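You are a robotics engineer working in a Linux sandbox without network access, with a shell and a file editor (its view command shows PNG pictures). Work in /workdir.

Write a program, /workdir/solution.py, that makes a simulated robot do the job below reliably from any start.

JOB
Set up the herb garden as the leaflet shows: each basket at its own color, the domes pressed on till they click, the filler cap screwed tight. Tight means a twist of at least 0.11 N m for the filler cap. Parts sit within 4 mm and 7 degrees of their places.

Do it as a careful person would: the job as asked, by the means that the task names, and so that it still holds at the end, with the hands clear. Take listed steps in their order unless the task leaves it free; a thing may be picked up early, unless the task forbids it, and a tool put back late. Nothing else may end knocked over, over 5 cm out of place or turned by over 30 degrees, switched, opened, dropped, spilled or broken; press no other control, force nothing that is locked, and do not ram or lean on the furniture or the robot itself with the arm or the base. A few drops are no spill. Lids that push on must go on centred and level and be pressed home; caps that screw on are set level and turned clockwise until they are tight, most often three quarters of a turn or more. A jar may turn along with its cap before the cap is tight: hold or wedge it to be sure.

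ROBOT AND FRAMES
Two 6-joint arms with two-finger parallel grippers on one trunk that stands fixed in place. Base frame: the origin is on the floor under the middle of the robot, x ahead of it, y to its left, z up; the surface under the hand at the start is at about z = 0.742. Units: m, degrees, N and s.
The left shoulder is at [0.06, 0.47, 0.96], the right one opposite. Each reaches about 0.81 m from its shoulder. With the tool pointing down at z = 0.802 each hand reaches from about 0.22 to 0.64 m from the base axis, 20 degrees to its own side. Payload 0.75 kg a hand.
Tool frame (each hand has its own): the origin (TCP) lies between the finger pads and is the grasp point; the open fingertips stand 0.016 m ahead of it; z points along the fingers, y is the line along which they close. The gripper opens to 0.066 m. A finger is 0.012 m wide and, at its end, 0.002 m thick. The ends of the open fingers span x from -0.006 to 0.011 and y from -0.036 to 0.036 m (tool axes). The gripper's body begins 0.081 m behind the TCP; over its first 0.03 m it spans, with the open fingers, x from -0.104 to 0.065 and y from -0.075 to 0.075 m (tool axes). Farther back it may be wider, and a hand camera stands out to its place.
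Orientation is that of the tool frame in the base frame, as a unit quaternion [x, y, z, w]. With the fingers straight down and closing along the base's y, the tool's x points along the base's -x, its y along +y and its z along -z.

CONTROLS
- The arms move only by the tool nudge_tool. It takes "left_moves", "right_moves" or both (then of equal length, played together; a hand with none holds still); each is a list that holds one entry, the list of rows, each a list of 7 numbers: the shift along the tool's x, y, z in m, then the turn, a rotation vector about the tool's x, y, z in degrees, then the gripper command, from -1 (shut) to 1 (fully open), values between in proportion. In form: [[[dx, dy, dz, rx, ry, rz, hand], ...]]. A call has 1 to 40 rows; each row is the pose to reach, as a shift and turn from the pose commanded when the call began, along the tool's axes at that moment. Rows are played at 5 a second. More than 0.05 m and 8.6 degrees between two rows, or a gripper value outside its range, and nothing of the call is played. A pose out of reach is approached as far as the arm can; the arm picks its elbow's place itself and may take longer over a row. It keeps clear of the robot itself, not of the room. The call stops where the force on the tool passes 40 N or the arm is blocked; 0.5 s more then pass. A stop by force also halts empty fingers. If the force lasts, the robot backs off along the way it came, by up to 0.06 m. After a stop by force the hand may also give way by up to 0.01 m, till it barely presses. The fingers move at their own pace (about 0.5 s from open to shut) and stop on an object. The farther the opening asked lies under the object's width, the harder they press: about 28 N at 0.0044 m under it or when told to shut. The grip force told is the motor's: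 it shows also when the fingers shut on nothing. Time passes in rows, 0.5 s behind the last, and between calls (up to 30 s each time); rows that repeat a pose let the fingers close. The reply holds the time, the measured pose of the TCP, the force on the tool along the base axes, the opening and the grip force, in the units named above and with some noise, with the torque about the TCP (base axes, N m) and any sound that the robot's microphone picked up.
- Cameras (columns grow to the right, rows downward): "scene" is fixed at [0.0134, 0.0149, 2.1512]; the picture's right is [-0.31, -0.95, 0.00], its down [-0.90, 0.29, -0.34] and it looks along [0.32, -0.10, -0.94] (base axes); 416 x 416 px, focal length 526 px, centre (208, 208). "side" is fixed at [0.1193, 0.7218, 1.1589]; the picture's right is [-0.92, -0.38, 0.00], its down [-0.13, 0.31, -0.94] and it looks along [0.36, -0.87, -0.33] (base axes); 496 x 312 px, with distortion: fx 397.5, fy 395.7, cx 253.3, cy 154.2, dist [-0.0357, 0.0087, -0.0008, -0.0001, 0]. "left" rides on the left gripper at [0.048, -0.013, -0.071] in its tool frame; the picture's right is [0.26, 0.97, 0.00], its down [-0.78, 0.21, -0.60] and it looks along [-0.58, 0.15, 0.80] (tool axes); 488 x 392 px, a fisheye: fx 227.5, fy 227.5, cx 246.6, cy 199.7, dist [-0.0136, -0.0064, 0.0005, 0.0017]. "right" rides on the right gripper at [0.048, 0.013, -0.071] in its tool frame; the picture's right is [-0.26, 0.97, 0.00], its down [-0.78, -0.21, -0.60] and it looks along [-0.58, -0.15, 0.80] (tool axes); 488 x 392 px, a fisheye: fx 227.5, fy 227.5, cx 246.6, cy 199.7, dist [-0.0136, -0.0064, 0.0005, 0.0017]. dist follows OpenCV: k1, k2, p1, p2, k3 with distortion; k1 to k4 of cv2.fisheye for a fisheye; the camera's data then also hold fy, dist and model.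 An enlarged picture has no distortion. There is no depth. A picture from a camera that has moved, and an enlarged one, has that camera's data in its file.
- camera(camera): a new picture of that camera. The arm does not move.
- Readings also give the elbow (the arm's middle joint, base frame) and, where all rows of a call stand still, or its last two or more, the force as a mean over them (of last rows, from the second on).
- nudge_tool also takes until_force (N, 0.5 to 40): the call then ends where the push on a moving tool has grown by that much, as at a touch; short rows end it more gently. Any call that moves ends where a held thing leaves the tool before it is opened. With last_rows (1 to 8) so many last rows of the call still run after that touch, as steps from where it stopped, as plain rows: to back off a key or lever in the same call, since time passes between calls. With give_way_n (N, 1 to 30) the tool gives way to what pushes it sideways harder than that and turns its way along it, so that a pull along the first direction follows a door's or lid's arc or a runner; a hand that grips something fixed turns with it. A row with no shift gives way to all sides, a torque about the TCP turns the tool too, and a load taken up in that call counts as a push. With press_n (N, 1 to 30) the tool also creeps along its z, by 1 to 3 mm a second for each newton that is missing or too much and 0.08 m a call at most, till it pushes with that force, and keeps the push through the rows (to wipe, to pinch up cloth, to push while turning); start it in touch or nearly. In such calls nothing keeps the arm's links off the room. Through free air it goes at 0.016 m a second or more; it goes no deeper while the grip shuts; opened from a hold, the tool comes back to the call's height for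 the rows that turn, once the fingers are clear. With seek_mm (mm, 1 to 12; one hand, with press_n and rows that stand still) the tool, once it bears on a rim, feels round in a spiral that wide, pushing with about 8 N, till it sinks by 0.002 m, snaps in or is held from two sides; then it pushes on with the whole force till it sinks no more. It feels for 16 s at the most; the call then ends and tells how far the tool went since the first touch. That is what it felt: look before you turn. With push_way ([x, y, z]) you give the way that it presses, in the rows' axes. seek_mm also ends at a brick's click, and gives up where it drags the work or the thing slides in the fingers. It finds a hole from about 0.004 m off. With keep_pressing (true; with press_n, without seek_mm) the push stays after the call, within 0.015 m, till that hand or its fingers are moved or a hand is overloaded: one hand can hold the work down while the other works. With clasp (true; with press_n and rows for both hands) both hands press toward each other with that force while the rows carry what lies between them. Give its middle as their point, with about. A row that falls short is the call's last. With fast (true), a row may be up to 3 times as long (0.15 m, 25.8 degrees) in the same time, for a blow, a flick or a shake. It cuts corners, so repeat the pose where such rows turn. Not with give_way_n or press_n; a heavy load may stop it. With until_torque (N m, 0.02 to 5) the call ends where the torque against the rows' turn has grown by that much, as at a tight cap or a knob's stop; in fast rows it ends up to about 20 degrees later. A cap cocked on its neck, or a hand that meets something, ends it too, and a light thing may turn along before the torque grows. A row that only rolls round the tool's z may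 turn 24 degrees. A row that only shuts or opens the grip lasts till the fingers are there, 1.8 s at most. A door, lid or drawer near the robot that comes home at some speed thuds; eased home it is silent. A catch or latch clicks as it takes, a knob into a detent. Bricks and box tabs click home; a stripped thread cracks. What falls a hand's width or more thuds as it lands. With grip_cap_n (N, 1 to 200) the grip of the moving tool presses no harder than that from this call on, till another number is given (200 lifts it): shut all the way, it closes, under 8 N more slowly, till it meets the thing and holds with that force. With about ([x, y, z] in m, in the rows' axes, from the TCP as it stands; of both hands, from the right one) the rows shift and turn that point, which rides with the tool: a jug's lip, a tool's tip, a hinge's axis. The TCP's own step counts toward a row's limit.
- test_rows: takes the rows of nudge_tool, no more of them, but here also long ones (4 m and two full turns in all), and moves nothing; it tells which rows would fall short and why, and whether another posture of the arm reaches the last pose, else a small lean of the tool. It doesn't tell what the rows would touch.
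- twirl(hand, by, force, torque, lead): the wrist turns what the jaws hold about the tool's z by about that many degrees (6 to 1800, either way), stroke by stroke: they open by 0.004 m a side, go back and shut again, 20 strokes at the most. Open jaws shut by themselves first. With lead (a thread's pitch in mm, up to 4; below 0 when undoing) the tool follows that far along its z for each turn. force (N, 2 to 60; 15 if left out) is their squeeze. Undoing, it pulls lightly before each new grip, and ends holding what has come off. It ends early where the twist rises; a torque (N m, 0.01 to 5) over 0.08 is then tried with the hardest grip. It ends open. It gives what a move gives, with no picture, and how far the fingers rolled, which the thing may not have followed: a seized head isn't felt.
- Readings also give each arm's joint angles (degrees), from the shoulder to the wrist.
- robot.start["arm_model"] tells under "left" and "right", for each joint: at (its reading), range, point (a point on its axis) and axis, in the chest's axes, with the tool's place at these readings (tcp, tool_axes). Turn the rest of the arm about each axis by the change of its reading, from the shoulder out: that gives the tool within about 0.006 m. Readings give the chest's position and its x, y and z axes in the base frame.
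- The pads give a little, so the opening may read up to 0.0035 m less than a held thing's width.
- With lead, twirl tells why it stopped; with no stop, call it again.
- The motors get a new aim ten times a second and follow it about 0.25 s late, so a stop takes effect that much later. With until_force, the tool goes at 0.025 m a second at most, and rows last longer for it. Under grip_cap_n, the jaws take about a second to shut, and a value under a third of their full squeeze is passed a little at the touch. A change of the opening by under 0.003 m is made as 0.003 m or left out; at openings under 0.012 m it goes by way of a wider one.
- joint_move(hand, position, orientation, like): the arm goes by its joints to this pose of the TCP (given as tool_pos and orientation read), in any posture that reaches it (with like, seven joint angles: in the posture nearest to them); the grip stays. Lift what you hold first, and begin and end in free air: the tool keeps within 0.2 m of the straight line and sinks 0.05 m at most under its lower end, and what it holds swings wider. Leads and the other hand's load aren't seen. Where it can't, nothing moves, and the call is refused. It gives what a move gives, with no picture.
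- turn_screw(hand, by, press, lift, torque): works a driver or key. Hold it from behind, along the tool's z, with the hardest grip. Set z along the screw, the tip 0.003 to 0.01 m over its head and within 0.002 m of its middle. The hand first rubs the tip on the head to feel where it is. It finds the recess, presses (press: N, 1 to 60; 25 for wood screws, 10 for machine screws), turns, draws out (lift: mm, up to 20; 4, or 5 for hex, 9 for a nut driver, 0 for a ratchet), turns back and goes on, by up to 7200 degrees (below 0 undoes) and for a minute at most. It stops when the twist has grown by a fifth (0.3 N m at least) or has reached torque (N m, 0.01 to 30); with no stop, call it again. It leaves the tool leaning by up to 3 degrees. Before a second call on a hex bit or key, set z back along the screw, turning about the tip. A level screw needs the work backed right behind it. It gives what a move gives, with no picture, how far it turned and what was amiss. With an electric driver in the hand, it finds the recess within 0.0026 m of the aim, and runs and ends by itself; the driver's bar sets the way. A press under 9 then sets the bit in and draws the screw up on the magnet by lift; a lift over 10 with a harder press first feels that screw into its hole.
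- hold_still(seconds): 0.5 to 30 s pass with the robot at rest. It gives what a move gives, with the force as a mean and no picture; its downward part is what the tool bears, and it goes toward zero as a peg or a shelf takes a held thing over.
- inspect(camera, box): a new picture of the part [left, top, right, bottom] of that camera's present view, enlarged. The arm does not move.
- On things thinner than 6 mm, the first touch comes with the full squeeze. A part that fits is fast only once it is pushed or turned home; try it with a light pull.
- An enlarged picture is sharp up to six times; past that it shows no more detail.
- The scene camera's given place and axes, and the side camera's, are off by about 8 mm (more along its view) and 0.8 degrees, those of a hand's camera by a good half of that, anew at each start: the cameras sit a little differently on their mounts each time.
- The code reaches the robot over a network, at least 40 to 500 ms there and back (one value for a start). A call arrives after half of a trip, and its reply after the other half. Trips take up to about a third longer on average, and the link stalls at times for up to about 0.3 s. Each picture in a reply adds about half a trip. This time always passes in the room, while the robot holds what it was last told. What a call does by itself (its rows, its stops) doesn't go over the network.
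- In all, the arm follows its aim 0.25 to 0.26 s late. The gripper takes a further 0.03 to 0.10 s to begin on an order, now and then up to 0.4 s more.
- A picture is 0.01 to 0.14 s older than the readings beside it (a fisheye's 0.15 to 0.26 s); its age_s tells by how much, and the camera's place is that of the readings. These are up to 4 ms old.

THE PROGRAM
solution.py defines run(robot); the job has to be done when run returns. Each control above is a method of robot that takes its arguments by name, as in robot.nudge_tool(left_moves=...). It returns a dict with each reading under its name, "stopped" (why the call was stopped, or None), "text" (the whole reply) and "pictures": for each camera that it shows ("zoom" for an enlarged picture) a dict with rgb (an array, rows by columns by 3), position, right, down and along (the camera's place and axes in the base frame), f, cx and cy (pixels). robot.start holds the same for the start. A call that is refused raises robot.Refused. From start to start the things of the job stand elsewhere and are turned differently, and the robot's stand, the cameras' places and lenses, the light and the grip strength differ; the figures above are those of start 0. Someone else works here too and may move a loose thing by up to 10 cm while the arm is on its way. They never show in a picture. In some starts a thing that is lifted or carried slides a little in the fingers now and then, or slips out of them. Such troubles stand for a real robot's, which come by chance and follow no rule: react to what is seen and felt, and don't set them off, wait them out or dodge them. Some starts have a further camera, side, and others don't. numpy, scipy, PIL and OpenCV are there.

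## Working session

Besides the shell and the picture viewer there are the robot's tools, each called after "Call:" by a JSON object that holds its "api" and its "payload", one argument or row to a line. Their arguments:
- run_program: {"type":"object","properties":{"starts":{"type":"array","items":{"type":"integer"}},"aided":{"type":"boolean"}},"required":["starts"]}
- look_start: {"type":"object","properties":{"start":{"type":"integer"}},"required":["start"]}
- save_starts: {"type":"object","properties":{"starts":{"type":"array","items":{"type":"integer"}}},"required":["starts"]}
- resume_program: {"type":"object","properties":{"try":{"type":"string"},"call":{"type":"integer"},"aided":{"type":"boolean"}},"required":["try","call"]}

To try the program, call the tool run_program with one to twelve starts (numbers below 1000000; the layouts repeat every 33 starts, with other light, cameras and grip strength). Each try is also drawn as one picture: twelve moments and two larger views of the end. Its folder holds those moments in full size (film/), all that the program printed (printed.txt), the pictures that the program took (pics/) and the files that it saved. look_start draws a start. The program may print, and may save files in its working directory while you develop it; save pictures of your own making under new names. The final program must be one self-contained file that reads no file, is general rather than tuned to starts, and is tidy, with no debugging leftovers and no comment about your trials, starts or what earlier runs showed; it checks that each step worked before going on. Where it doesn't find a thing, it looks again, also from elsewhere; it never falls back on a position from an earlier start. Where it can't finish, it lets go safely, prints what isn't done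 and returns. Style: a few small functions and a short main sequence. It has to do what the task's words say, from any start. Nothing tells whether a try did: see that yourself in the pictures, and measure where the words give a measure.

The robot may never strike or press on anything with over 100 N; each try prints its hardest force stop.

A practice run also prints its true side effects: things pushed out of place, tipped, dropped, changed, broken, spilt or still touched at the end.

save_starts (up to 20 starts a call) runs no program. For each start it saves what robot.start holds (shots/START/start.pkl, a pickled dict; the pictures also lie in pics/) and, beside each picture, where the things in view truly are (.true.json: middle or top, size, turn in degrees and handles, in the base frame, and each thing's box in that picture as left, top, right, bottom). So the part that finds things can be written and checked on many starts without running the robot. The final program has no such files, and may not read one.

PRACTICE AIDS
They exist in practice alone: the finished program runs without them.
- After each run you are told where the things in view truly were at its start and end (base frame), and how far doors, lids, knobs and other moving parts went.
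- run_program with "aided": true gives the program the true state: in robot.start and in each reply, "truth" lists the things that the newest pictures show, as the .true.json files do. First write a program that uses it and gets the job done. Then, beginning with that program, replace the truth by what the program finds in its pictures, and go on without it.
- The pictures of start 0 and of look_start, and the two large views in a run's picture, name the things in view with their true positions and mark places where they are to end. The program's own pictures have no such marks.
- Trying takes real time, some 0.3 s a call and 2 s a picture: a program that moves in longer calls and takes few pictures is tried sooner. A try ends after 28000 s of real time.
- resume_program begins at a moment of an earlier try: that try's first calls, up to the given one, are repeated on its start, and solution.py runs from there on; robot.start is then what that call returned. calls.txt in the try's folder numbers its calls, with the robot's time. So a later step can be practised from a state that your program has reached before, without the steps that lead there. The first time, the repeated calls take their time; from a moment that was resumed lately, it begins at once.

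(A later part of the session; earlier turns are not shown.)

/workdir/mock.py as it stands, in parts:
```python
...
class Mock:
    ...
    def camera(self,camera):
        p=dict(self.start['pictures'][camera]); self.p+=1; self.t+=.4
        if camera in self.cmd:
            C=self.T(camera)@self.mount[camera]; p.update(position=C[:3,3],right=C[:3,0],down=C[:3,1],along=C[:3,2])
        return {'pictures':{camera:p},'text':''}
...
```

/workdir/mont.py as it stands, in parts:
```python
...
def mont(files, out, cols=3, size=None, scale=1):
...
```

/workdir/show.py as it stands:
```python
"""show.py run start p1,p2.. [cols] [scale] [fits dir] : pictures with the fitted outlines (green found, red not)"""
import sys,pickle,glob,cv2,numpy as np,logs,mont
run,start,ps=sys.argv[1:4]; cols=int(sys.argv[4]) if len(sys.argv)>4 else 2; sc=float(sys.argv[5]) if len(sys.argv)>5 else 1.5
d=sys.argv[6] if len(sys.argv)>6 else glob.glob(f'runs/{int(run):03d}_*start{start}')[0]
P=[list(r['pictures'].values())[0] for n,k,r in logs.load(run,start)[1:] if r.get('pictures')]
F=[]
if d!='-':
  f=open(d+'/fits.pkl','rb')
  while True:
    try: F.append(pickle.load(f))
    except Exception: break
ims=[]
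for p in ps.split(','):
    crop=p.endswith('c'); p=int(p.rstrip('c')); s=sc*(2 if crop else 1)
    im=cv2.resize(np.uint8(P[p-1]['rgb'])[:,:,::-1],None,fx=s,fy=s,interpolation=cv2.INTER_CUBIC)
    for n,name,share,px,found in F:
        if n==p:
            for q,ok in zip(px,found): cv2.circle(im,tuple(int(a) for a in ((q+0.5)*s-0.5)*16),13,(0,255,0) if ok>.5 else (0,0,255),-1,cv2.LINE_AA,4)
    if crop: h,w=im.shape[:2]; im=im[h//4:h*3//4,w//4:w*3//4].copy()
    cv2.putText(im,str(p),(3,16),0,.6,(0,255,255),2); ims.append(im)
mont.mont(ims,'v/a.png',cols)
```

```bash
cd /workdir && cat src/i_arm.py src/k_plan.py && cat src/dev.py && cat tw.py res.sh
```

```text
# ---------------------------------------------------------------- moving an arm

PLAY, SPAN, FULL_SPAN = spread(0.35, 0.1), 0.588, 0.603
STIFFNESS = np.array([150, 265, 227, 80, 80, 30])
# A joint rests behind its command by so many degrees: in any case, for each N m of weight,
# for the way that it last turned, and for that way and each N m. The spreads of these follow.
LAG = np.radians([(0, 0, 0.17, 0), (-0.16, -0.12, 0.2, 0.085), (0, -0.09, 0.42, 0), (0, -0.5, 0.15, 0),
                  (0, -0.24, 0.2, 0), (0, 0, 0.2, 0)])
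LAG_SPREAD = np.radians([(0.03, 0, 0.06, 0), (0.1, 0.02, 0.1, 0.02), (0.1, 0.02, 0.12, 0), (0.05, 0.1, 0.06, 0),
                         (0.05, 0.1, 0.06, 0), (0.05, 0, 0.06, 0)])


class Arm:
    def __init__(self, link, name, belief):
        self.link, self.name, self.side = link, name, 1 if name == 'left' else -1
        self.foot = pose((0.06, 0.47 * self.side, 0.96))
        self.home = pose((0.21, 0.58 * self.side, 1.08), Z * 0.6 * self.side) @ pose(turn=Y * np.pi)
        self.shoulder = Frame(belief, None, self.foot, spread(1, (0.1, 0.1, 0)))
        self.joints = Joints(belief, self.shoulder)
        self.tool = Frame(belief, self.joints, pose(), PLAY)
        self.command, self.opening, self.squeeze, self.load, self.hold, self.gaze = None, OPEN, 200, None, None, None
        self.read(link.start)
        self.mount = inv(self.foot @ chain(self.joints.read)[6]) @ View(link.start['pictures'][name], None).given
        self.camera = Camera(link, name, belief, self.tool, self.mount, spread((3, 3.5, 7), 0.25))
        self.lag, self.lag_cov = LAG.T.flatten(), np.diag(LAG_SPREAD.T.flatten() ** 2)

    def read(self, reply):
        turn = Rotation.from_quat(reply[self.name + '_orientation']).as_matrix()
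        self.note(pose(reply[self.name + '_tool_pos'], turn))
        self.width, self.angles = reply[self.name + '_grip_width'], reply[self.name + '_joint angles']
        self.push, self.torque = reply[self.name + '_wrist_force'][2], -turn[:, 2] @ reply[self.name + '_torque']

    def note(self, T):
        """Takes in the tool's pose as the motors tell it."""
        q = joints_for(inv(self.foot) @ T)
        keep = np.exp(-np.linalg.norm(q - self.joints.read) ** 2 / 0.5)
        self.tool.put(self.joints, moved(pose(), keep * twist(self.tool.local)), PLAY, keep)
        self.joints.read = q
        self.joints.shift(0)

    @property
    def holding(self):
        return self.load is not None and self.width > 6 * MM

    def holds(self):
        """The grip as it is now, which is preferred, and as it was meant."""
        return [Grip(inv(self.load.local), self.hold.width, -10), self.hold]

    def shoot(self):
        view = self.camera.shoot()
        self.note(view.given @ inv(self.mount))
        self.camera.fingers = finger_shape(round(self.width / MM))
        return view

    def aim(self, T):
        """The joint readings at which the tool truly is at the pose T."""
        return joints_for(inv(self.shoulder.T @ self.joints.origin) @ T @ inv(self.tool.local)) - self.joints.zero

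    def reached(self, q):
        return self.shoulder.T @ self.joints.origin @ chain(q + self.joints.zero)[6] @ self.tool.local

    def lifted(self, T, height, span):
        """The pose T lifted, and drawn in till the wrist is within the span from the shoulder."""
        wrist = apply(raised(T, height), -HAND * Z) - self.shoulder.T[:3, 3] - self.joints.origin[:3, 3]
        excess = np.hypot(*wrist[:2]) - np.sqrt(max(span ** 2 - wrist[2] ** 2, 0.01))
        return pose(np.r_[-unit(wrist[:2]) * max(excess, 0), height]) @ T

    def ascent(self, T, height, span=SPAN, plumb=0):
        """Joint readings along the way up from the pose T, as far as the arm can go. An outstretched arm draws in,
        but not before the height plumb."""
        poses = [self.lifted(T, h, np.clip(FULL_SPAN - (h - plumb) / 3, SPAN, FULL_SPAN))
                 for h in np.linspace(0, height, int(height / 0.015) + 2)]
        path = self.aim(np.array(poses + [self.lifted(T, height, span)] * (span < SPAN)))
        if not within_limits(path[0]):
            raise Trouble('it is out of reach')
        return path[np.logical_and.accumulate(within_limits(path))]

    def above(self, T, height):
        return self.reached(self.ascent(T, height)[-1])

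    def reset(self):
        """Makes the commanded pose known, which all rows are reckoned from."""
        T = self.foot @ chain(self.ascent(self.tool.T, 0.015)[-1])[6]
        self.read(self.link.call('joint_move', hand=self.name, position=T[:3, 3].tolist(), like=list(self.angles),
                                 orientation=Rotation.from_matrix(T[:3, :3]).as_quat().tolist()))
        self.command = joints_for(inv(self.foot) @ T)

    def play(self, commands):
        """Sends joint commands as rows."""
        self.gaze = None
        for first in range(0, len(commands), 40):
            start, batch = inv(chain(self.command)[6]), commands[first:first + 40]
            rows = [[*twist(start @ chain(q)[6]) / (1, 1, 1, DEG, DEG, DEG), 2 * self.opening / OPEN - 1] for q in batch]
            reply = self.link.call('nudge_tool', grip_cap_n=self.squeeze, **{self.name + '_moves': [np.array(rows).tolist()]})
            self.read(reply)
            self.command = self.joints.read if reply['stopped'] else batch[-1]
            if reply['stopped']:
                raise Trouble(reply['stopped'])

    def follow(self, path, pace, push=None):
        """Moves along joint readings, leading each joint by its lag. A move that may touch something
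        is given a push: the force in N with which it bears down."""
        if not within_limits(path).all():
            raise Trouble('it is out of reach')
        commands, last = [self.command], self.joints.read
        lift = (self.load.kind.weight if self.load else 0) - (push or 0)
        for q in path:
            frames, way = chain(q), np.tanh((q - last) * len(path) / (0.05 * DEG))
            load = weight(frames)
            terms = np.hstack([np.diag(term) for term in (np.ones(6), load, way, way * np.abs(load))])
            lead = terms @ self.lag + lift * jacobian(frames)[2] / STIFFNESS
            commands += [last + lead, q + lead]
            last = q
        self.play(timed(np.array(commands), pace))
        if push is None:
            if np.linalg.norm((self.tool.T - self.reached(last))[:3, 3]) > 0.015 or self.push > 10:
                raise Trouble('something is in the way')
            self.learn(terms, np.abs(way) > 0.7, last - self.joints.read, np.linalg.norm(last - commands[0]))

    def learn(self, terms, driven, miss, stride):
        """Improves the lags from where a move through free air has ended."""
        back = np.linalg.pinv(jacobian(chain(self.joints.read)), 0.01)
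        scatter = back @ spread((0.6, 0.6, 1), 0.12) @ back.T + (0.06 * DEG) ** 2 * np.eye(6)
        self.lag_cov[:6, :6] += min(0.05 + stride, 0.6) * scatter
        H = terms[driven]
        gain = self.lag_cov @ H.T @ np.linalg.inv(H @ self.lag_cov @ H.T + scatter[driven][:, driven])
        self.lag += gain @ np.clip(miss[driven], -DEG, DEG)
        self.lag_cov -= gain @ H @ self.lag_cov

    def line(self, goal, push=None):
        step = twist(inv(self.tool.T) @ goal)
        count = int(max(np.linalg.norm(step[:3]) / 0.012, np.linalg.norm(step[3:]) / 0.1)) + 1
        self.follow(self.aim(np.array([moved(self.tool.T, step * (k + 1) / count) for k in range(count)])), 0.5, push)

    def rise(self, height, plumb=0):
        path = self.ascent(self.tool.T, plumb + height, plumb=plumb)
        self.follow(path[len(path) > 1:], 0.5, push=0)

    def grip(self, opening, squeeze=200):
        self.opening, self.squeeze = min(opening, OPEN), squeeze
        self.play([self.command] * 3)


def timed(path, pace):
    """Rows along a path of joint commands that start and end gently and keep to the limits of a row."""
    poses = [chain(q)[6] for q in path]
    steps = np.array([twist(inv(a) @ b) for a, b in zip(poses, poses[1:])])
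    lengths = np.max([np.linalg.norm(steps[:, :3], axis=1) / 0.042, np.linalg.norm(steps[:, 3:], axis=1) / (8 * DEG),
                      np.abs(np.diff(path, axis=0)).max(1) / (12 * DEG)], 0)
    count = int(lengths.sum() / pace) + 3
    speeds = np.minimum(np.minimum(np.arange(count) + 1, count - np.arange(count)) / 3, 1)
    marks = np.r_[np.cumsum(speeds) / speeds.sum(), 1] * lengths.sum()
    return np.column_stack([np.interp(marks, np.r_[0, np.cumsum(lengths)], joint) for joint in path.T])


# ---------------------------------------------------------------- choosing grips and ways

def strain(arm, tools):
    """How awkward these tool poses are for the arm; infinite where it cannot work there."""
    waist, shoulder, elbow, forearm, wrist, roll = np.moveaxis(arm.aim(tools), -1, 0) / DEG
    able = ((np.abs(waist) < 120) & (shoulder < 69.7) & (elbow > 25) & (elbow < 165) & (np.abs(forearm) < 140)
            & (wrist > 18) & (wrist < 120) & (np.abs(roll) < 163))
    cost = ((np.maximum(60 - elbow, 0) / 12) ** 2 + (np.maximum(40 - wrist, 0) / 15) ** 2
            + (np.maximum(shoulder - 63, 0) / 3) ** 2 + (forearm / 100) ** 2 + (roll / 200) ** 2)
    return np.where(able, cost, np.inf)


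def hold_costs(bench, tools, rise):
    """Cost for each arm of working at these tool poses and of rising from them. Beyond the table's top there may be
    furniture, which the gripper's side block has to stay above."""
    tilt = np.arccos(np.clip(-tools[..., 2, 2], -1, 1)) / DEG
    sight = np.arccos(np.clip(-tools[..., 2, :3] @ (-0.58, 0, 0.8), -1, 1)) / DEG
    block = tools[..., :3, :] @ (-0.104, 0, -0.097, 1)
    astray = (block[..., 2] < bench.table.T[2, 3] + 0.1) & ~covers(bench.top, block)
    cost = 6 * np.tanh((tilt / 50) ** 2) + (np.maximum(sight - 65, 0) / 12) ** 2 + 20 * astray
    return np.array([cost + (strain(arm, tools) + strain(arm, raised(tools, rise))) / 2 for arm in bench.arms])


def options(bench, part, T, rise, grips=None, obstacles=()):
    """Tool poses, by grip and turn, for the part at the pose T, and their costs for each arm."""
    grips = grips or part.grips
    tools = T @ part.kind.alike @ np.array([grip.T for grip in grips])[:, None]
    costs, things = hold_costs(bench, tools, rise), bench.things(part) + list(obstacles)
    for i, grip in enumerate(grips):
        able = np.isfinite(costs[:, i]).any(0)
        if able.any():
            room = bench.hand_room(tools[i, able], grip.width + SPARE, things)
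            costs[:, i, able] += np.where(room > -6 * MM, 4 * np.exp(-room.clip(-6 * MM) / (3 * MM)), np.inf)
            costs[:, i, able] += 10 * (bench.room(spread_out(tools[i, able], SIGHT), things).min(1) < 0)
            costs[:, i] += grip.cost + part.tried.count(grip) ** 2
    return tools, costs


def cheapest(costs):
    return np.unravel_index(costs.argmin(), costs.shape)


def stopovers(bench, part, rest):
    """Poses where the part could be put down for a new grip: on the table, the deck also on the tank's rim."""
    inside = cv2.erode(bench.top * ~bench.clutter, np.ones((21, 21)))
    places = np.array([pose((x, y, 0)) for x in np.arange(0.24, 0.62, 0.025) for y in np.arange(-0.5, 0.45, 0.025)])
    poses = (places[:, None] @ part.kind.headings(rest, 16)).reshape(-1, 4, 4)
    poses = list(bench.table.T @ poses[covers(inside, spread_out(poses, 0.8 * part.kind.shape.dots[::13])).all(1)])
    if part is bench.deck:
        poses += [bench.tank.T @ pose((x * MM, 0, RIM * MM), turn * DEG * Z)
                  for x in range(-105, 106, 15) for turn in (-30, -15, 0, 15, 30) if abs(x) > 15]
    return np.array(poses)


def overhang(part):
    """How far a part has to be drawn out from under the robot's base plate before it can be lifted."""
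    return max(BASE_PLATE.corners()[:, 0].max() + 0.012 - apply(part.T, part.kind.shape.corners())[:, 0].min(), 0)


def plan(bench, part, goal):
    """Arm, grip and the tool's pose on the part for taking it, and a stopover if that grip cannot bring it to its goal."""
    tools, taking = options(bench, part, part.T, 0.03)
    taking = np.maximum(taking, hold_costs(bench, pose(overhang(part) * X) @ tools, 0.03))
    leaving = options(bench, part, goal, part.kind.depth + 0.01)[1].min(2)
    leaving[:, len(part.kind.grips):] = np.inf
    costs, stop = taking + leaving[..., None], None
    for rest in part.kind.rests[:None if part.toppled else 1] * int(costs.min() > 9):
        poses = stopovers(bench, part, rest)
        holds = part.kind.alike[::3 if part.kind.round else 1] @ np.array([grip.T for grip in part.grips])[:, None]
        easiest = np.array([hold_costs(bench, poses[:, None] @ hold, 0.03).min(2) for hold in holds]).transpose(2, 1, 0)
        onward = easiest + (easiest + leaving).min((1, 2), keepdims=True) + 5
        rough = (taking.min(2) + onward).min((1, 2))
        free = (poses[i] for i in np.argsort(rough) if rough[i] < costs.min() and has_room(bench, part, poses[i]))
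        for T in islice(free, 12 if part.kind.round and not part.toppled else 60):
            between = options(bench, part, T, 0.03)[1].min(2)
            total = taking + between[..., None] + (between + leaving).min() + 5
            if total.min() < costs.min():
                costs, stop = total, T
        leaving = np.minimum(leaving, onward.min(0, initial=np.inf) + 5)
    if np.isinf(costs.min()):
        part.missed.append(part.T)
        raise Trouble('no grip reaches both the part and its place')
    arm, grip, turn = cheapest(costs)
    return bench.arms[arm], part.grips[grip], inv(part.T) @ tools[grip, turn], stop


def free_place(bench, arm):
    """A pose on the table at which the arm can put down what it holds, within easy reach and upright if it can."""
    part, index = arm.load, bench.arms.index(arm)
    holds = part.kind.alike @ arm.hold.T
    poses = stopovers(bench, part, min(part.kind.rests, key=lambda rest: max((rest @ holds)[:, 2, 2].min(), -0.45)))
    costs = hold_costs(bench, poses[:, None] @ holds, 0.03)[index].min(1)
    costs += 50 * np.maximum(np.linalg.norm((poses - arm.foot)[:, :2, 3], axis=1) - 0.45, 0)
    for T in poses[np.argsort(costs)[:np.isfinite(costs).sum()]]:
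        if has_room(bench, part, T) and np.isfinite(options(bench, part, T, 0.03, arm.holds())[1][index].min()):
            return T
    raise Trouble('there is no place to put it down')


def has_room(bench, part, T):
    shape, things = part.kind.shape, bench.things(part) + bench.blocked
    if T[2, 3] > bench.table.T[2, 3] + 0.05:
        return True
    return all(min(other.distance(apply(inv(U) @ T, shape.dots)).min(), shape.distance(apply(inv(T) @ U, other.dots)).min())
               > 0.012 for other, U in things)


def way_room(bench, arm, path):
    tools, things = np.array([arm.reached(q) for q in path]), bench.things(arm.load)
    room = bench.hand_room(tools, max(arm.width, arm.opening), things)
    if arm.load:
        room = np.minimum(room, bench.room(spread_out(tools @ arm.load.local, arm.load.kind.shape.dots), things).min(1))
    return room


def finely(path):
    """A path of joint readings in small steps, without its first point."""
    return np.vstack([np.linspace(a, b, int(np.abs(a - b).max() / (2 * DEG) + 1.999))[1:] for a, b in zip(path, path[1:])])


def travel(bench, arm, goal):
    """Takes the tool through free air to a pose: up, across and down, and slowly where room is short."""
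    start, best = arm.tool.T, (np.inf, None)
    for height, span in product((0, 0.03, 0.06, 0.1, 0.15, 0.2), (SPAN, 0.5, 0.42)):
        up, down = [arm.ascent(T, max(start[2, 3], goal[2, 3]) + height - T[2, 3], span) for T in (start, goal)]
        path = finely(np.vstack([up, down[::-1]]))
        if len(path) == 0:
            return
        room, places = way_room(bench, arm, np.vstack([up[0], path])), np.array([arm.reached(q) for q in path])
        ends = [gap + 0.5 * np.linalg.norm((places - T)[:, :2, 3], axis=1) - 2 * MM
                for gap, T in ((room[0], start), (room[-1], goal))]
        lack = (np.minimum(np.min(ends, 0), 0.025) - room[1:]).max() + 4 * max(min(room[0], room[-1], 3 * MM) - room.min(), 0)
        best = min(best, (lack, path), key=itemgetter(0))
        if lack < 0:
            break
    if best[0] > 0.02:
        raise Trouble('there is no free way')
    arm.follow(best[1], 1 if best[0] < 0 else 0.4)


def parked(arm):
    return np.linalg.norm((arm.tool.T - arm.home)[:3, 3]) < 0.03


def call_up(bench, arm):
    """Clears the way for this arm."""
    for other in bench.arms:
        if other is not arm and not parked(other):
            travel(bench, other, other.home)


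import pickle as _pickle, time as _time
np.set_printoptions(precision=2, suppress=True, linewidth=220)
_LOG = open('dev.txt', 'w', buffering=1); _NOW = {'t': 0, 'n': 0, 'p': 0}
def log(*a): print('%4d %4.0f p%d' % (_NOW['n'], _NOW['t'], _NOW['p']), *a, file=_LOG)
class Recorder:
    """dev only: logs every call and reply"""
    def __init__(self, robot):
        self._r = robot; self.start = robot.start; self.Refused = robot.Refused
        self._f = open('log.pkl', 'wb')
        _pickle.dump(('start', {}, robot.start), self._f)
    def __getattr__(self, name):
        def call(**kw):
            r = getattr(self._r, name)(**kw)
            _NOW['n'] += 1; _NOW['t'] = r.get('t', _NOW['t']); _NOW['p'] += bool(r.get('pictures')); _NOW['r'] = r
            if r.get('truth'): _NOW['truth'] = r['truth']
            _pickle.dump((name, kw, r), self._f); self._f.flush()
            if not r.get('pictures'):
                for l in r['text'].split('\n'):
                    if l and not l.startswith(('t:', 'left_', 'right_', 'chest', 'left joints', 'right joints')): log('   TEXT', l)
            return r
        return call
_U6 = np.array([MM] * 3 + [DEG] * 3); _FITS = open('fits.pkl', 'wb')
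def _wrap(owner, name, after):
    f = owner[name] if isinstance(owner, dict) else getattr(owner, name)
    def g(*a, **k):
        r = f(*a, **k); after(r, *a, **k); return r
    owner.__setitem__(name, g) if isinstance(owner, dict) else setattr(owner, name, g)
_accept = Bench.accept
def _acc(bench, r, *a):
    name = getattr(r.frame, 'name', '-')
    if r.count:
        log('   fit', r.view.camera.name, name, '%.2f' % r.share, r.count, 'm %.2f' % r.merit, (twist(inv(r.frame.T) @ r.view.T @ r.T) / _U6).round(1))
        _pickle.dump((r.view.number, name, r.share, r.pixels, r.found), _FITS); _FITS.flush()
    return _accept(bench, r, *a)
Bench.accept = _acc
_wrap(View, '__init__', lambda r, v, *a: setattr(v, 'number', _NOW['p']))
_wrap(Arm, 'line', lambda r, arm, T, *a, **k: log('   line', arm.name, 'miss', (arm.tool.T - T)[:3, 3] / MM, rotvec(arm.tool.T @ inv(T)) / DEG, 'F', _NOW['r'][arm.name + '_wrist_force'], 'w %.1f' % (arm.width / MM), k.get('push', a)))
_wrap(globals(), 'travel', lambda r, b, arm, T: log('   travel', arm.name, T[:3, 3], 'miss', (arm.tool.T - T)[:3, 3] / MM, 'q', (arm.joints.read / DEG).round()))
_wrap(globals(), 'plan', lambda r, b, part, goal: log('PLAN', part.name, part.T[:2, 3], r[0].name, 'tilt %.0f' % (np.arctan2(-(part.T @ r[2])[2, 0], -(part.T @ r[2])[2, 2]) / DEG), 'width', r[1].width, 'stop', None if r[3] is None else r[3][:2, 3]))
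_wrap(globals(), 'bring', lambda r, b, arm, seat: _NOW.update(seat=seat))
_wrap(globals(), 'lower', lambda r, b, arm, P, *a: log(' LOWER %.0f' % ((apply(P[-1], arm.load.kind.feet) - apply(_NOW['seat'].T, arm.load.kind.feet))[:, 2].mean() / MM), 'beside %.1f above %.1f' % (r[0] / MM, misfit(arm.load, _NOW['seat'].T)[1] / MM), (twist(inv(_NOW['seat'].T) @ arm.load.T) / _U6).round(1), a))
_wrap(globals(), 'install', lambda r, b, part, seat: r and log('PLACED', part.name, (twist(inv(seat.T) @ part.T) / _U6).round(1)))
_wrap(Trouble, '__init__', lambda r, t, *a: log('TROUBLE', *a))
_wrap(Arm, 'follow', lambda r, arm, *a, **k: k.get('push') == 4 and log('   twist %.2f F' % arm.torque, _NOW['r'][arm.name + '_wrist_force'], 'z %.1f w %.1f' % (arm.tool.T[2, 3] / MM, arm.width / MM)))
_wrap(globals(), 'stroke', lambda r, arm, cap, *a: log(' STROKE', np.int32(r), (twist(cap.local) / _U6).round(1)))
_wrap(globals(), 'sink', lambda r, b, arm, seat: log(' FALL %.1f' % (r / MM), 'room %.1f' % (b.hand_room(arm.tool.T, arm.width, [(seat.holder.kind.shape, seat.holder.T)]) / MM)))
_wrap(globals(), 'label_colours', lambda r, b: log('LABELS', r))
_wrap(globals(), 'find_again', lambda r, b, part, *a: log('FOUND', part.name, getattr(part.parent, 'name', 'table'), part.middle, part.T[2, :3]))
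_wrap(Arm, 'grip', lambda r, arm, *a: log('   grip', a, 'w %.1f' % (arm.width / MM), _NOW['r'][arm.name + '_grasp_force']))
def _state(r, b, *a):
    for arm in b.arms: log('ARM', arm.name, arm.joints.zero / DEG, np.sqrt(np.diag(b.belief.cov)[arm.joints.slot]) / DEG, twist(inv(arm.foot) @ arm.shoulder.T) / _U6)
    log('table', twist(b.table.T) / _U6, 'missing', [p.name for p in b.parts if not p.parent])
    _pickle.dump([(p.name, p.T if p.parent else None) for p in b.parts], open('found.pkl', 'wb'))
_wrap(globals(), 'look_around', _state)
_OBS = open('obs.pkl', 'wb'); _ob = Bench.observe
def _observe(b, view, part):
    d = dict(p=view.number, part=b.parts.index(part), name=part.name, cam=view.camera.name, held=any(a.load is part for a in b.arms), doubt=b.doubt(view, part), jolt=part.jolt(), guess=inv(view.T) @ part.T,
             width=([round(a.width / MM) for a in b.arms if a.camera is view.camera] + [66])[0], local=view.camera.local.copy())
    ok = _ob(b, view, part); d.update(ok=ok, poses=[np.float32(inv(view.T) @ p.T) if p.located else None for p in b.parts], camT=view.T); _pickle.dump(d, _OBS); _OBS.flush(); return ok
Bench.observe = _observe
import copy as _copy
_STATES = open('states.pkl', 'wb')
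def _save(b):
    F = b.belief.frames; plain = lambda o: {k: _copy.deepcopy(v) for k, v in vars(o).items() if isinstance(v, (np.ndarray, float, int))}
    _pickle.dump((_NOW['n'], dict(frames=[(F.index(f.parent) if f.parent else None, plain(f)) for f in F], cov=b.belief.cov,
                 arms=[plain(a) for a in b.arms], top=np.packbits(b.top), clutter=np.packbits(b.clutter))), _STATES); _STATES.flush()
def _first(folder):
    try: return _pickle.load(open(folder + '/log.pkl', 'rb'))[2]
    except OSError: return _pickle.load(open('/workdir/shots/%s/start.pkl' % folder.split('start')[1], 'rb'))
def _load(robot, folder, call):
    start = robot.start; robot.start = _first(folder)
    b = Bench(robot); F = b.belief.frames; f = open(folder + '/states.pkl', 'rb'); n = -1
    while n != call: n, s = _pickle.load(f)
    for fr, (p, d) in zip(F, s['frames']): vars(fr).update(d); fr.parent = None if p is None else F[p]
    for a, d in zip(b.arms, s['arms']): vars(a).update({k: v for k, v in d.items() if k == 'command' or np.shape(v) == np.shape(getattr(a, k, None))})
    b.belief.cov = s['cov']; b.top = np.unpackbits(s['top']).reshape(b.top.shape)
    b.clutter = np.unpackbits(s.get('clutter', 0 * s['top'])).reshape(b.top.shape) > 0
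    return b
_attempt0 = attempt
def attempt(work, bench, *a):
    _save(bench); log('STEP', a[0].name); return _attempt0(work, bench, *a)
_run = run
def run(robot):
    t = _time.process_time()
    try: _run(Recorder(robot))
    finally: log('END cpu %.0f' % (_time.process_time() - t))
import glob,sys,re,numpy as np
for run in sys.argv[1:]:
  for f in sorted(glob.glob(f'runs/{int(run):03d}_*/dev.txt')):
    st=f.split('start')[1].split('/')[0]; S=[]; cur=[]; g=0
    for l in open(f):
        w=l.split()
        if w[3]=='twist': cur.append(int(round(100*float(w[4]))))
        elif w[3]=='grip' and w[4]=='(0,': g=w[-1]
        elif w[3]=='STROKE': z=l.split('] [')[1].split()[2]; S.append((g,cur,z)); cur=[]
    if S: print(st,len(S),'|',' | '.join(f"{g}N {' '.join(map(str,c))} z{z}" for g,c,z in S[-2:]))
#!/bin/sh
# res.sh try stepcall count [extra.py]
cd /workdir; (cat xr.py; echo "_COUNT=$3"; echo "_which=lambda r: ('/workdir/runs/$1', $2, '')"; [ -n "$4" ] && cat $4) > x4.py; ./build.sh dev x4.py
```

```bash
cd /workdir && ls runs/065_start199 && ls runs/065_start199/pics | head -80 | tr '\n' ' ' && sed -n 105,180p runs/065_start199/calls.txt | cut -c1-200; cat shw.py
```

```text
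calls.txt
film
film.png
pics
printed.txt
solution.py
000_left.json 000_left.png 000_right.json 000_right.png 000_scene.json 000_scene.png 000_side.json 000_side.png 009_scene.json 009_scene.png 010_zoom.json 010_zoom.png 011_zoom.json 011_zoom.png 012_zoom.json 012_zoom.png 013_zoom.json 013_zoom.png 014_zoom.json 014_zoom.png 015_zoom.json 015_zoom.png 016_zoom.json 016_zoom.png 017_zoom.json 017_zoom.png 018_zoom.json 018_zoom.png 021_left.json 021_left.png 024_left.json 024_left.png 026_left.json 026_left.png 029_left.json 029_left.png 031_left.json 031_left.png 036_right.json 036_right.png 039_right.json 039_right.png 042_right.json 042_right.png 044_right.json 044_right.png 047_right.json 047_right.png 052_right.json 052_right.png 055_right.json 055_right.png 059_right.json 059_right.png 062_right.json 062_right.png 064_right.json 064_right.png 070_right.json 070_right.png 074_right.json 074_right.png 076_right.json 076_right.png 080_right.json 080_right.png 082_right.json 082_right.png 084_right.json 084_right.png 088_right.json 088_right.png 090_right.json 090_right.png 093_left.json 093_left.png 094_right.json 094_right.png 095_zoom.json 095_zoom.png 105 203.6 s camera
106 205.8 s nudge_tool
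107 206.1 s camera
108 208.2 s nudge_tool
109 208.5 s camera
110 210.3 s nudge_tool
111 212.3 s nudge_tool
112 212.6 s camera
113 217.7 s nudge_tool
114 217.9 s camera
115 220.0 s nudge_tool
116 221.7 s nudge_tool
117 222.0 s camera
118 223.8 s nudge_tool
119 224.1 s camera
120 226.0 s nudge_tool
121 228.6 s nudge_tool
122 231.2 s nudge_tool
123 233.7 s nudge_tool
124 236.3 s nudge_tool
125 238.8 s nudge_tool
126 241.4 s nudge_tool
127 244.0 s nudge_tool
128 245.5 s nudge_tool
129 252.3 s nudge_tool
130 252.6 s camera
131 254.6 s nudge_tool
132 256.6 s nudge_tool
133 259.1 s nudge_tool
134 261.7 s nudge_tool
135 264.3 s nudge_tool
136 266.8 s nudge_tool
137 269.4 s nudge_tool
138 272.0 s nudge_tool
139 274.5 s nudge_tool
140 276.1 s nudge_tool
141 282.9 s nudge_tool
142 283.1 s camera
143 285.0 s nudge_tool
144 287.0 s nudge_tool
145 289.6 s nudge_tool
146 292.1 s nudge_tool
147 294.7 s nudge_tool
148 297.2 s nudge_tool
149 299.8 s nudge_tool
150 302.4 s nudge_tool
151 305.0 s nudge_tool
152 306.5 s nudge_tool
153 313.5 s nudge_tool
154 313.8 s camera
155 315.6 s nudge_tool
156 317.5 s nudge_tool
157 320.1 s nudge_tool
158 322.7 s nudge_tool
159 325.2 s nudge_tool
160 327.8 s nudge_tool
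161 330.4 s nudge_tool
162 333.1 s nudge_tool
163 335.7 s nudge_tool
164 337.3 s nudge_tool
165 344.0 s nudge_tool
166 344.3 s camera
167 346.1 s nudge_tool
168 348.2 s nudge_tool
169 351.0 s nudge_tool
170 353.6 s nudge_tool
171 356.2 s nudge_tool
172 358.7 s nudge_tool
173 361.3 s nudge_tool
174 363.9 s nudge_tool
175 366.4 s nudge_tool
176 367.8 s nudge_tool
177 374.6 s nudge_tool
178 374.8 s camera
179 376.6 s nudge_tool
180 378.2 s nudge_tool
"""shw.py cols scale run:start:p[c],p.. ... : like show.py over several tries"""
import sys,subprocess,cv2,mont,os
cols,sc=int(sys.argv[1]),sys.argv[2]; ims=[]
import pickle,glob,numpy as np,logs
for a in sys.argv[3:]:
    run,start,ps=a.split(':'); d=glob.glob(f'runs/{int(run):03d}_*start{start}')[0]
    P=[list(r['pictures'].values())[0] for n,k,r in logs.load(run,start)[1:] if r.get('pictures')]
    F=[]; f=open(d+'/fits.pkl','rb')
    while True:
        try: F.append(pickle.load(f))
        except Exception: break
    for p in ps.split(','):
        crop='c' in p; raw='r' in p; p=int(p.rstrip('cr')); s=float(sc)*(2 if crop else 1)
        im=cv2.resize(np.uint8(P[p-1]['rgb'])[:,:,::-1],None,fx=s,fy=s,interpolation=cv2.INTER_CUBIC)
        for n,name,share,px,found in F:
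            if n==p and not raw:
                for q,ok in zip(px,found): cv2.circle(im,tuple(int(a) for a in ((q+0.5)*s-0.5)*16),13,(0,255,0) if ok>.5 else (0,0,255),-1,cv2.LINE_AA,4)
        if crop: h,w=im.shape[:2]; u=int(float(os.environ.get('UP',0.1))*h); im=im[h//4-u:h*3//4-u,w//4:w*3//4].copy()
        cv2.putText(im,f'{start}:{p}',(3,16),0,.6,(0,255,255),2); ims.append(im)
    del P
mont.mont(ims,'v/a.png',cols)
```

```bash
cd /workdir && ls runs/065_start199/pics | grep png | sed -n 40,75p | tr '\n' ' '; cat mont.py; cat > t.py <<'E'
import cv2,mont,glob
fs=sorted(glob.glob('runs/065_start199/pics/*_right.png'),key=lambda f:int(f.split('/')[-1].split('_')[0]))
fs=[f for f in fs if 115<=int(f.split('/')[-1].split('_')[0])<=230][:9]
ims=[]
for f in fs:
    im=cv2.imread(f); im=cv2.resize(im[60:260,130:380],None,fx=2,fy=2,interpolation=cv2.INTER_CUBIC); cv2.putText(im,f.split('/')[-1],(3,16),0,.6,(0,255,255),2); ims.append(im)
mont.mont(ims,'v/a.png',3)
E
python3 t.py
```

```text
095_zoom.png 097_right.png 098_zoom.png 1001_right.png 100_right.png 1013_right.png 101_zoom.png 1026_right.png 1038_right.png 104_right.png 1050_right.png 1055_right.png 1057_right.png 1059_right.png 105_zoom.png 1061_right.png 1064_right.png 1066_right.png 1078_right.png 1090_right.png 1102_right.png 110_right.png 1114_right.png 111_zoom.png 1126_right.png 1139_right.png 1151_right.png 1156_right.png 1158_right.png 115_right.png 1160_right.png 1162_right.png 1165_right.png 1176_right.png 1189_right.png 119_right.png import sys, cv2, numpy as np
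def mont(files, out, cols=3, size=None, scale=1):
    ims=[]
    for f in files:
        im=cv2.imread(f) if isinstance(f,str) else f
        if size: im=cv2.resize(im,size,interpolation=cv2.INTER_CUBIC)
        elif scale!=1: im=cv2.resize(im,None,fx=scale,fy=scale,interpolation=cv2.INTER_CUBIC)
        if isinstance(f,str): cv2.putText(im,f.split('/')[-1][:-4],(3,14),0,0.5,(0,0,255),1)
        ims.append(im)
    h=max(i.shape[0] for i in ims); w=max(i.shape[1] for i in ims)
    rows=(len(ims)+cols-1)//cols
    M=np.zeros((rows*h,min(cols,len(ims))*w,3),np.uint8)
    for k,i in enumerate(ims):
        M[k//cols*h:k//cols*h+i.shape[0],k%cols*w:k%cols*w+i.shape[1]]=i
    cv2.imwrite(out,M)
if __name__=='__main__':
    mont(sys.argv[4:],sys.argv[1],int(sys.argv[2]),scale=float(sys.argv[3]))
```

View /workdir/v/a.png

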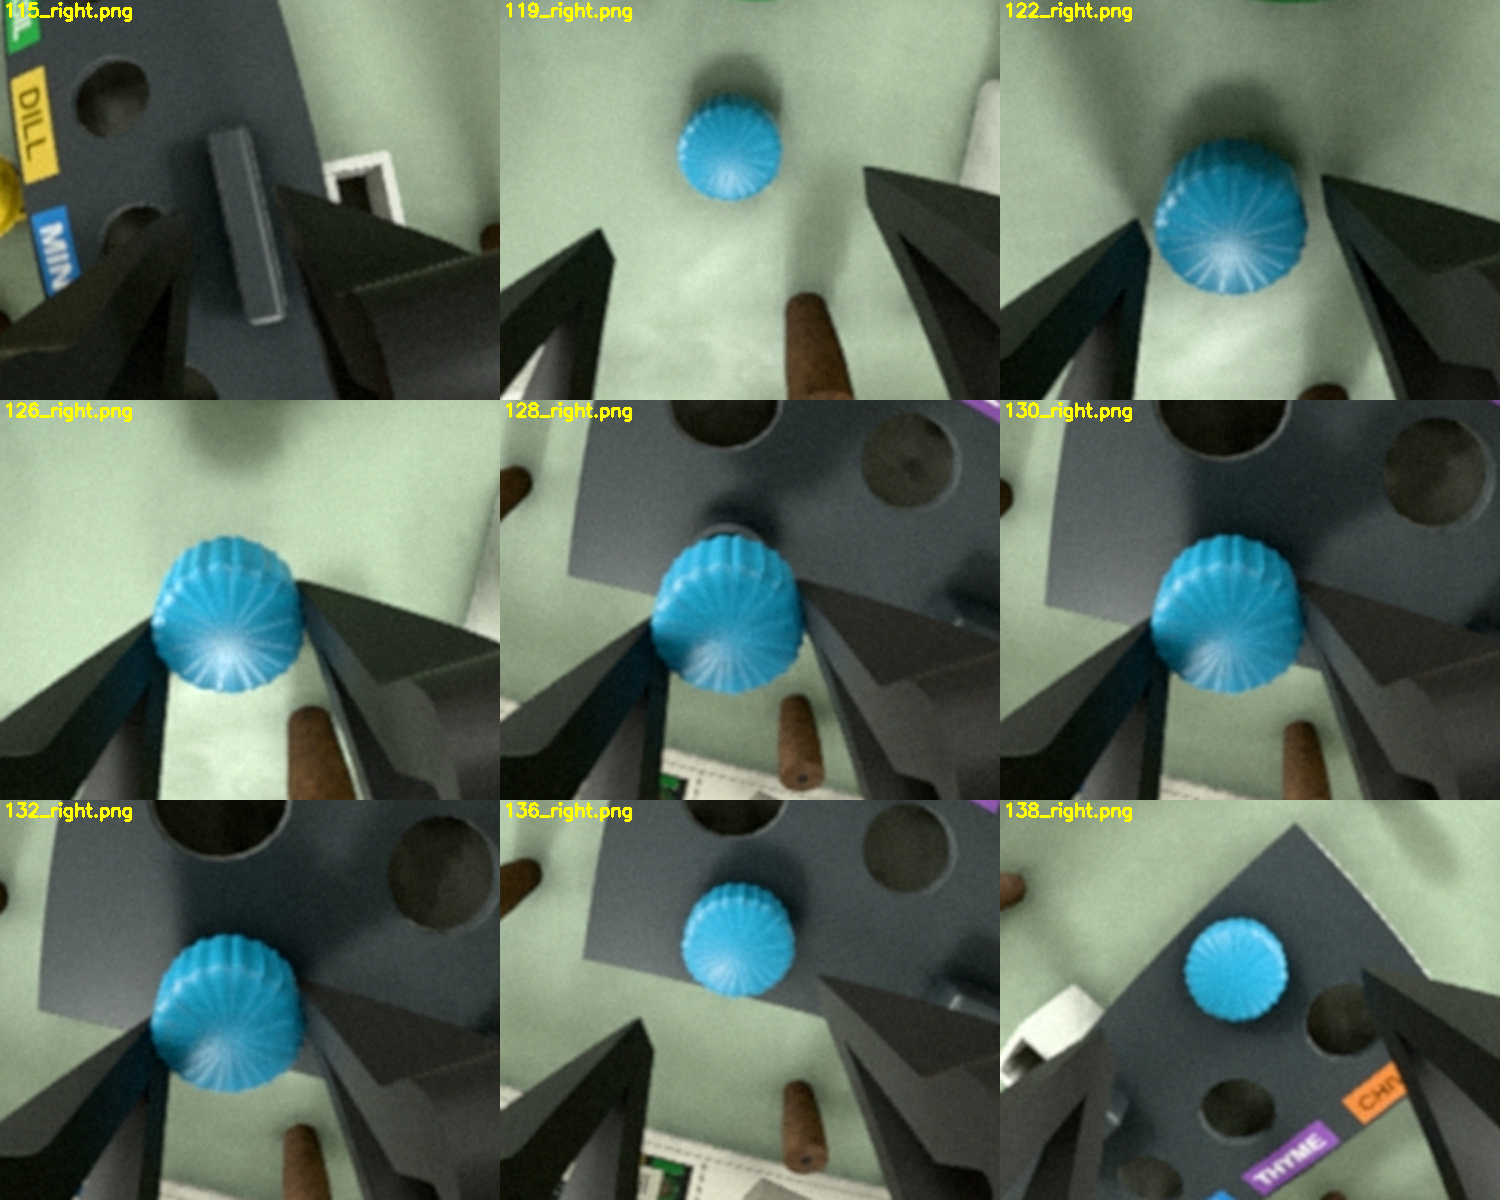

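```bash
cd /workdir && sed -i 's/115<=/140<=/; s/<=230/<=260/' t.py && python3 t.py; cat runs/065_start199/pics/143_right.json | head -c 900
```

```text
cat: runs/065_start199/pics/143_right.json: No such file or directory
```

View /workdir/v/a.png

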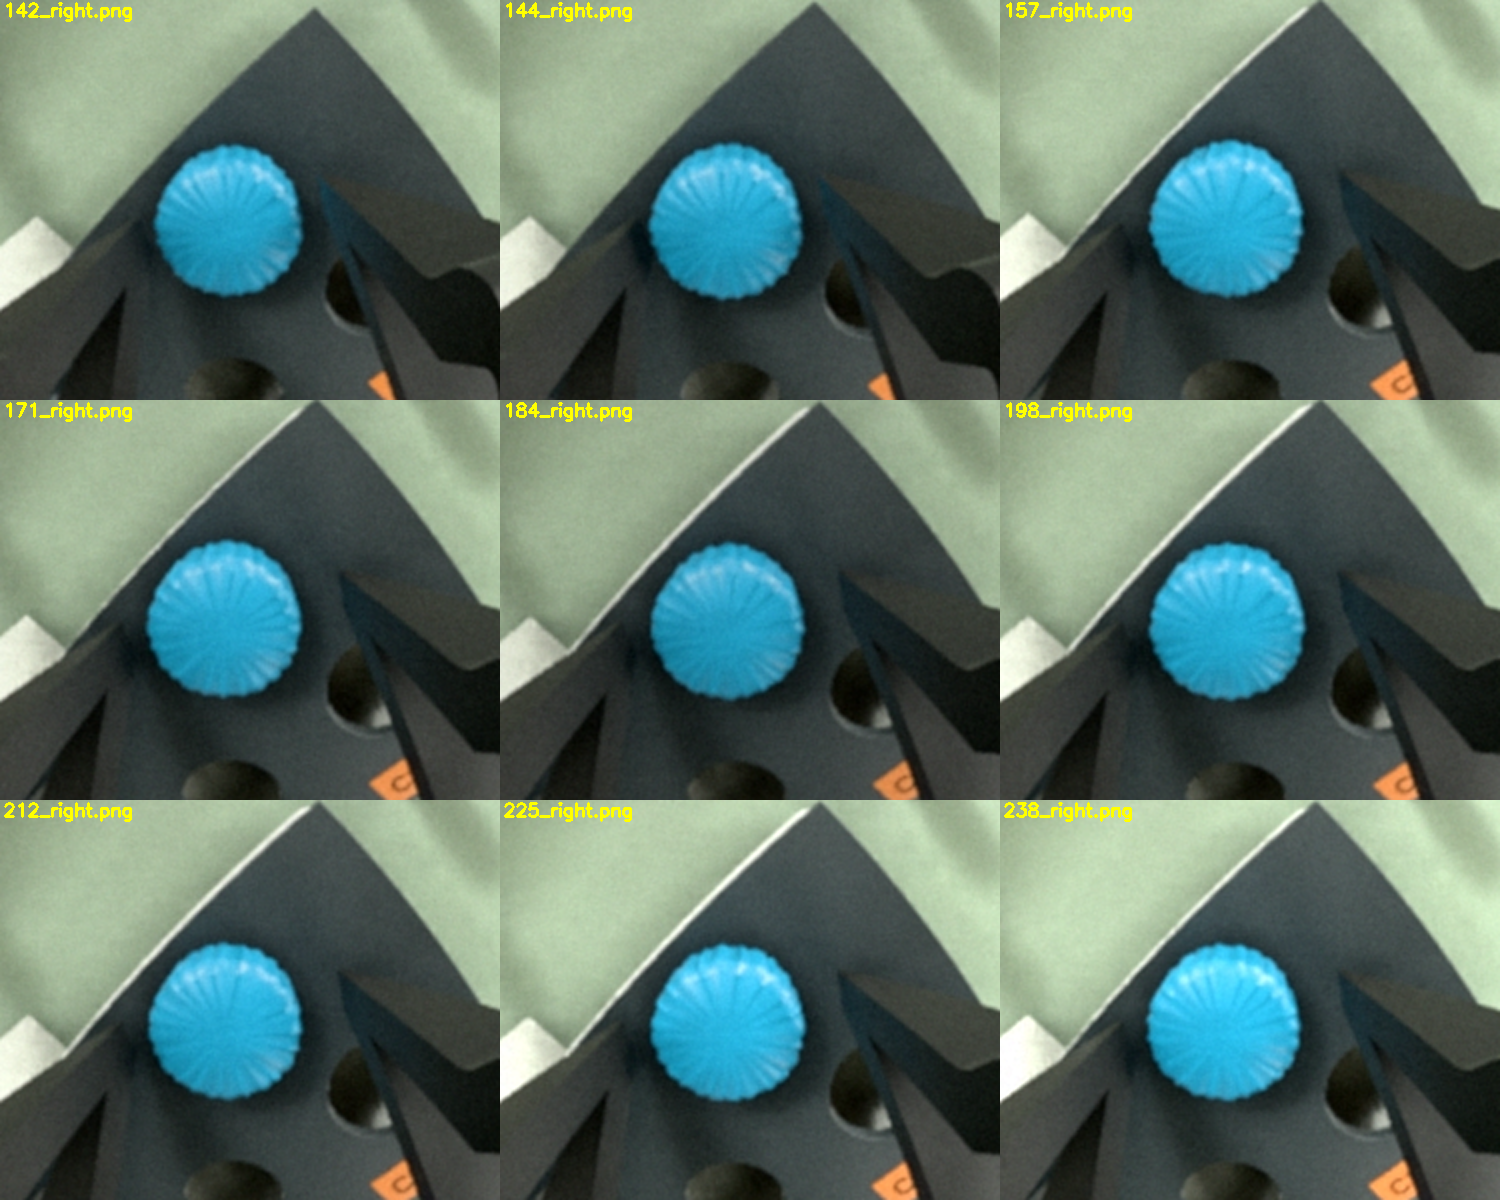

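```bash
cd /workdir && cat > solution.py <<'E'
import numpy as np
from scipy.spatial.transform import Rotation as R
def show(r):
    M=R.from_quat(r['right_orientation']).as_matrix()
    print('pos',r['right_tool_pos'],'z',M[:,2].round(2),'F',r['right_wrist_force'],'T',r['right_torque'],'twist %.3f'%(-M[:,2]@r['right_torque']),'w',r['right_grip_width'],r['right_grasp_force'],r['right_joint angles'])
    for l in r['text'].split('\n'):
        if l and not l.startswith(('t:', 'left_', 'right_', 'chest')): print('TEXT', l[:150])
def run(robot):
    show(robot.start)
    show(robot.hold_still(seconds=1))
    robot.camera(camera='right')
E
```

```text
(no output)
```

Call:
{"api": "resume_program", "payload": {
  "try": "065_start199",
  "call": 161
}}

```text
start 199: the program ran to its end; ended at 333 s after 2 calls; force stops 0; side effects: hg cap is still touched; picture: runs/067_start199/film.png
truly, at the start (base frame, m): herb garden tank middle [0.465, -0.088, 0.765], turned -90.0 degrees; garden pump middle [0.591, -0.305, 0.755], turned 111.0 degrees; herb garden deck middle [0.29, 0.15, 0.747], turned -92.0 degrees; green pod basket middle [0.358, -0.319, 0.757], turned -141.0 degrees; peat sponge middle [0.317, -0.109, 0.76], turned -175.0 degrees; yellow pod basket middle [0.356, -0.043, 0.757], turned -2.0 degrees; peat sponge middle [0.521, 0.122, 0.76], turned -154.0 degrees; blue pod basket middle [0.347, -0.394, 0.757], turned -126.0 degrees; peat sponge middle [0.595, -0.121, 0.76], turned 35.0 degrees; purple pod basket middle [0.286, -0.215, 0.757], turned 132.0 degrees; peat sponge middle [0.368, -0.529, 0.76], turned 101.0 degrees; orange pod basket middle [0.253, -0.137, 0.757], turned -81.0 degrees; peat sponge middle [0.501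, -0.293, 0.76], turned -126.0 degrees; lamp post middle [0.333, -0.461, 0.74], turned -95.0 degrees; grow lamp middle [0.558, -0.46, 0.747], turned 19.0 degrees; filler cap middle [0.427, -0.325, 0.74], turned -62.0 degrees
truly, at the end (base frame, m): herb garden tank middle [0.465, -0.088, 0.765], turned -90.0 degrees; garden pump middle [0.476, -0.018, 0.761], turned 89.0 degrees; herb garden deck middle [0.452, -0.087, 0.807], turned -91.0 degrees; green pod basket middle [0.358, -0.319, 0.757], turned -141.0 degrees; peat sponge middle [0.317, -0.109, 0.76], turned -175.0 degrees; yellow pod basket middle [0.356, -0.043, 0.757], turned -2.0 degrees; peat sponge middle [0.521, 0.122, 0.76], turned -154.0 degrees; blue pod basket middle [0.347, -0.394, 0.757], turned -126.0 degrees; peat sponge middle [0.595, -0.121, 0.76], turned 35.0 degrees; purple pod basket middle [0.286, -0.215, 0.757], turned 132.0 degrees; peat sponge middle [0.368, -0.529, 0.76], turned 101.0 degrees; orange pod basket middle [0.253, -0.137, 0.757], turned -81.0 degrees; peat sponge middle [0.501, -0.293, 0.76], turned -126.0 degrees; lamp post middle [0.333, -0.461, 0.74], turned -95.0 degrees; grow lamp middle [0.558, -0.46, 0.747], turned 19.0 degrees; filler cap middle [0.483, -0.187, 0.811], turned -82.0 degrees
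pos [0.4909, -0.186, 0.8212] z [-0.15 -0.07 -0.99] F [9.4, 6.0, 2.2] T [-0.03, 0.14, 0.09] twist 0.093 w 0.032 16.1 [32.8, 48.7, 0.0, 59.8, 1.7, 81.1, 30.9]
TEXT right joints allow a turn about the tool's z of: [140.0, -200.0]
pos [0.491, -0.186, 0.8212] z [-0.15 -0.07 -0.99] F [9.7, 5.8, 1.5] T [-0.03, 0.07, 0.03] twist 0.030 w 0.032 15.8 [32.8, 48.7, 0.0, 59.8, 1.7, 81.1, 31.0]
```

Call:
{"api": "resume_program", "payload": {
  "try": "065_start199",
  "call": 172
}}

```text
start 199: the program ran to its end; ended at 361 s after 2 calls; force stops 0; side effects: hg cap is still touched; picture: runs/068_start199/film.png
truly, at the start (base frame, m): herb garden tank middle [0.465, -0.088, 0.765], turned -90.0 degrees; garden pump middle [0.591, -0.305, 0.755], turned 111.0 degrees; herb garden deck middle [0.29, 0.15, 0.747], turned -92.0 degrees; green pod basket middle [0.358, -0.319, 0.757], turned -141.0 degrees; peat sponge middle [0.317, -0.109, 0.76], turned -175.0 degrees; yellow pod basket middle [0.356, -0.043, 0.757], turned -2.0 degrees; peat sponge middle [0.521, 0.122, 0.76], turned -154.0 degrees; blue pod basket middle [0.347, -0.394, 0.757], turned -126.0 degrees; peat sponge middle [0.595, -0.121, 0.76], turned 35.0 degrees; purple pod basket middle [0.286, -0.215, 0.757], turned 132.0 degrees; peat sponge middle [0.368, -0.529, 0.76], turned 101.0 degrees; orange pod basket middle [0.253, -0.137, 0.757], turned -81.0 degrees; peat sponge middle [0.501, -0.293, 0.76], turned -126.0 degrees; lamp post middle [0.333, -0.461, 0.74], turned -95.0 degrees; grow lamp middle [0.558, -0.46, 0.747], turned 19.0 degrees; filler cap middle [0.427, -0.325, 0.74], turned -62.0 degrees
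truly, at the end (base frame, m): herb garden tank middle [0.465, -0.088, 0.765], turned -90.0 degrees; garden pump middle [0.476, -0.018, 0.761], turned 89.0 degrees; herb garden deck middle [0.452, -0.087, 0.807], turned -91.0 degrees; green pod basket middle [0.358, -0.319, 0.757], turned -141.0 degrees; peat sponge middle [0.317, -0.109, 0.76], turned -175.0 degrees; yellow pod basket middle [0.356, -0.043, 0.757], turned -2.0 degrees; peat sponge middle [0.521, 0.122, 0.76], turned -154.0 degrees; blue pod basket middle [0.347, -0.394, 0.757], turned -126.0 degrees; peat sponge middle [0.595, -0.121, 0.76], turned 35.0 degrees; purple pod basket middle [0.286, -0.215, 0.757], turned 132.0 degrees; peat sponge middle [0.368, -0.529, 0.76], turned 101.0 degrees; orange pod basket middle [0.253, -0.137, 0.757], turned -81.0 degrees; peat sponge middle [0.501, -0.293, 0.76], turned -126.0 degrees; lamp post middle [0.333, -0.461, 0.74], turned -95.0 degrees; grow lamp middle [0.558, -0.46, 0.747], turned 19.0 degrees; filler cap middle [0.484, -0.187, 0.811], turned 99.0 degrees
pos [0.4909, -0.1824, 0.8213] z [-0.13 -0.15 -0.98] F [-0.5, -0.3, 7.2] T [-0.18, 0.11, 0.08] twist 0.072 w 0.032 15.7 [34.8, 50.3, 0.0, 56.8, -2.8, 83.7, 4.2]
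TEXT right joints allow a turn about the tool's z of: [170.0, -180.0]
pos [0.4909, -0.1824, 0.8213] z [-0.13 -0.15 -0.98] F [0.0, -0.5, 6.9] T [-0.14, 0.08, 0.05] twist 0.043 w 0.032 16.2 [34.8, 50.3, 0.0, 56.8, -2.8, 83.7, 4.3]
```

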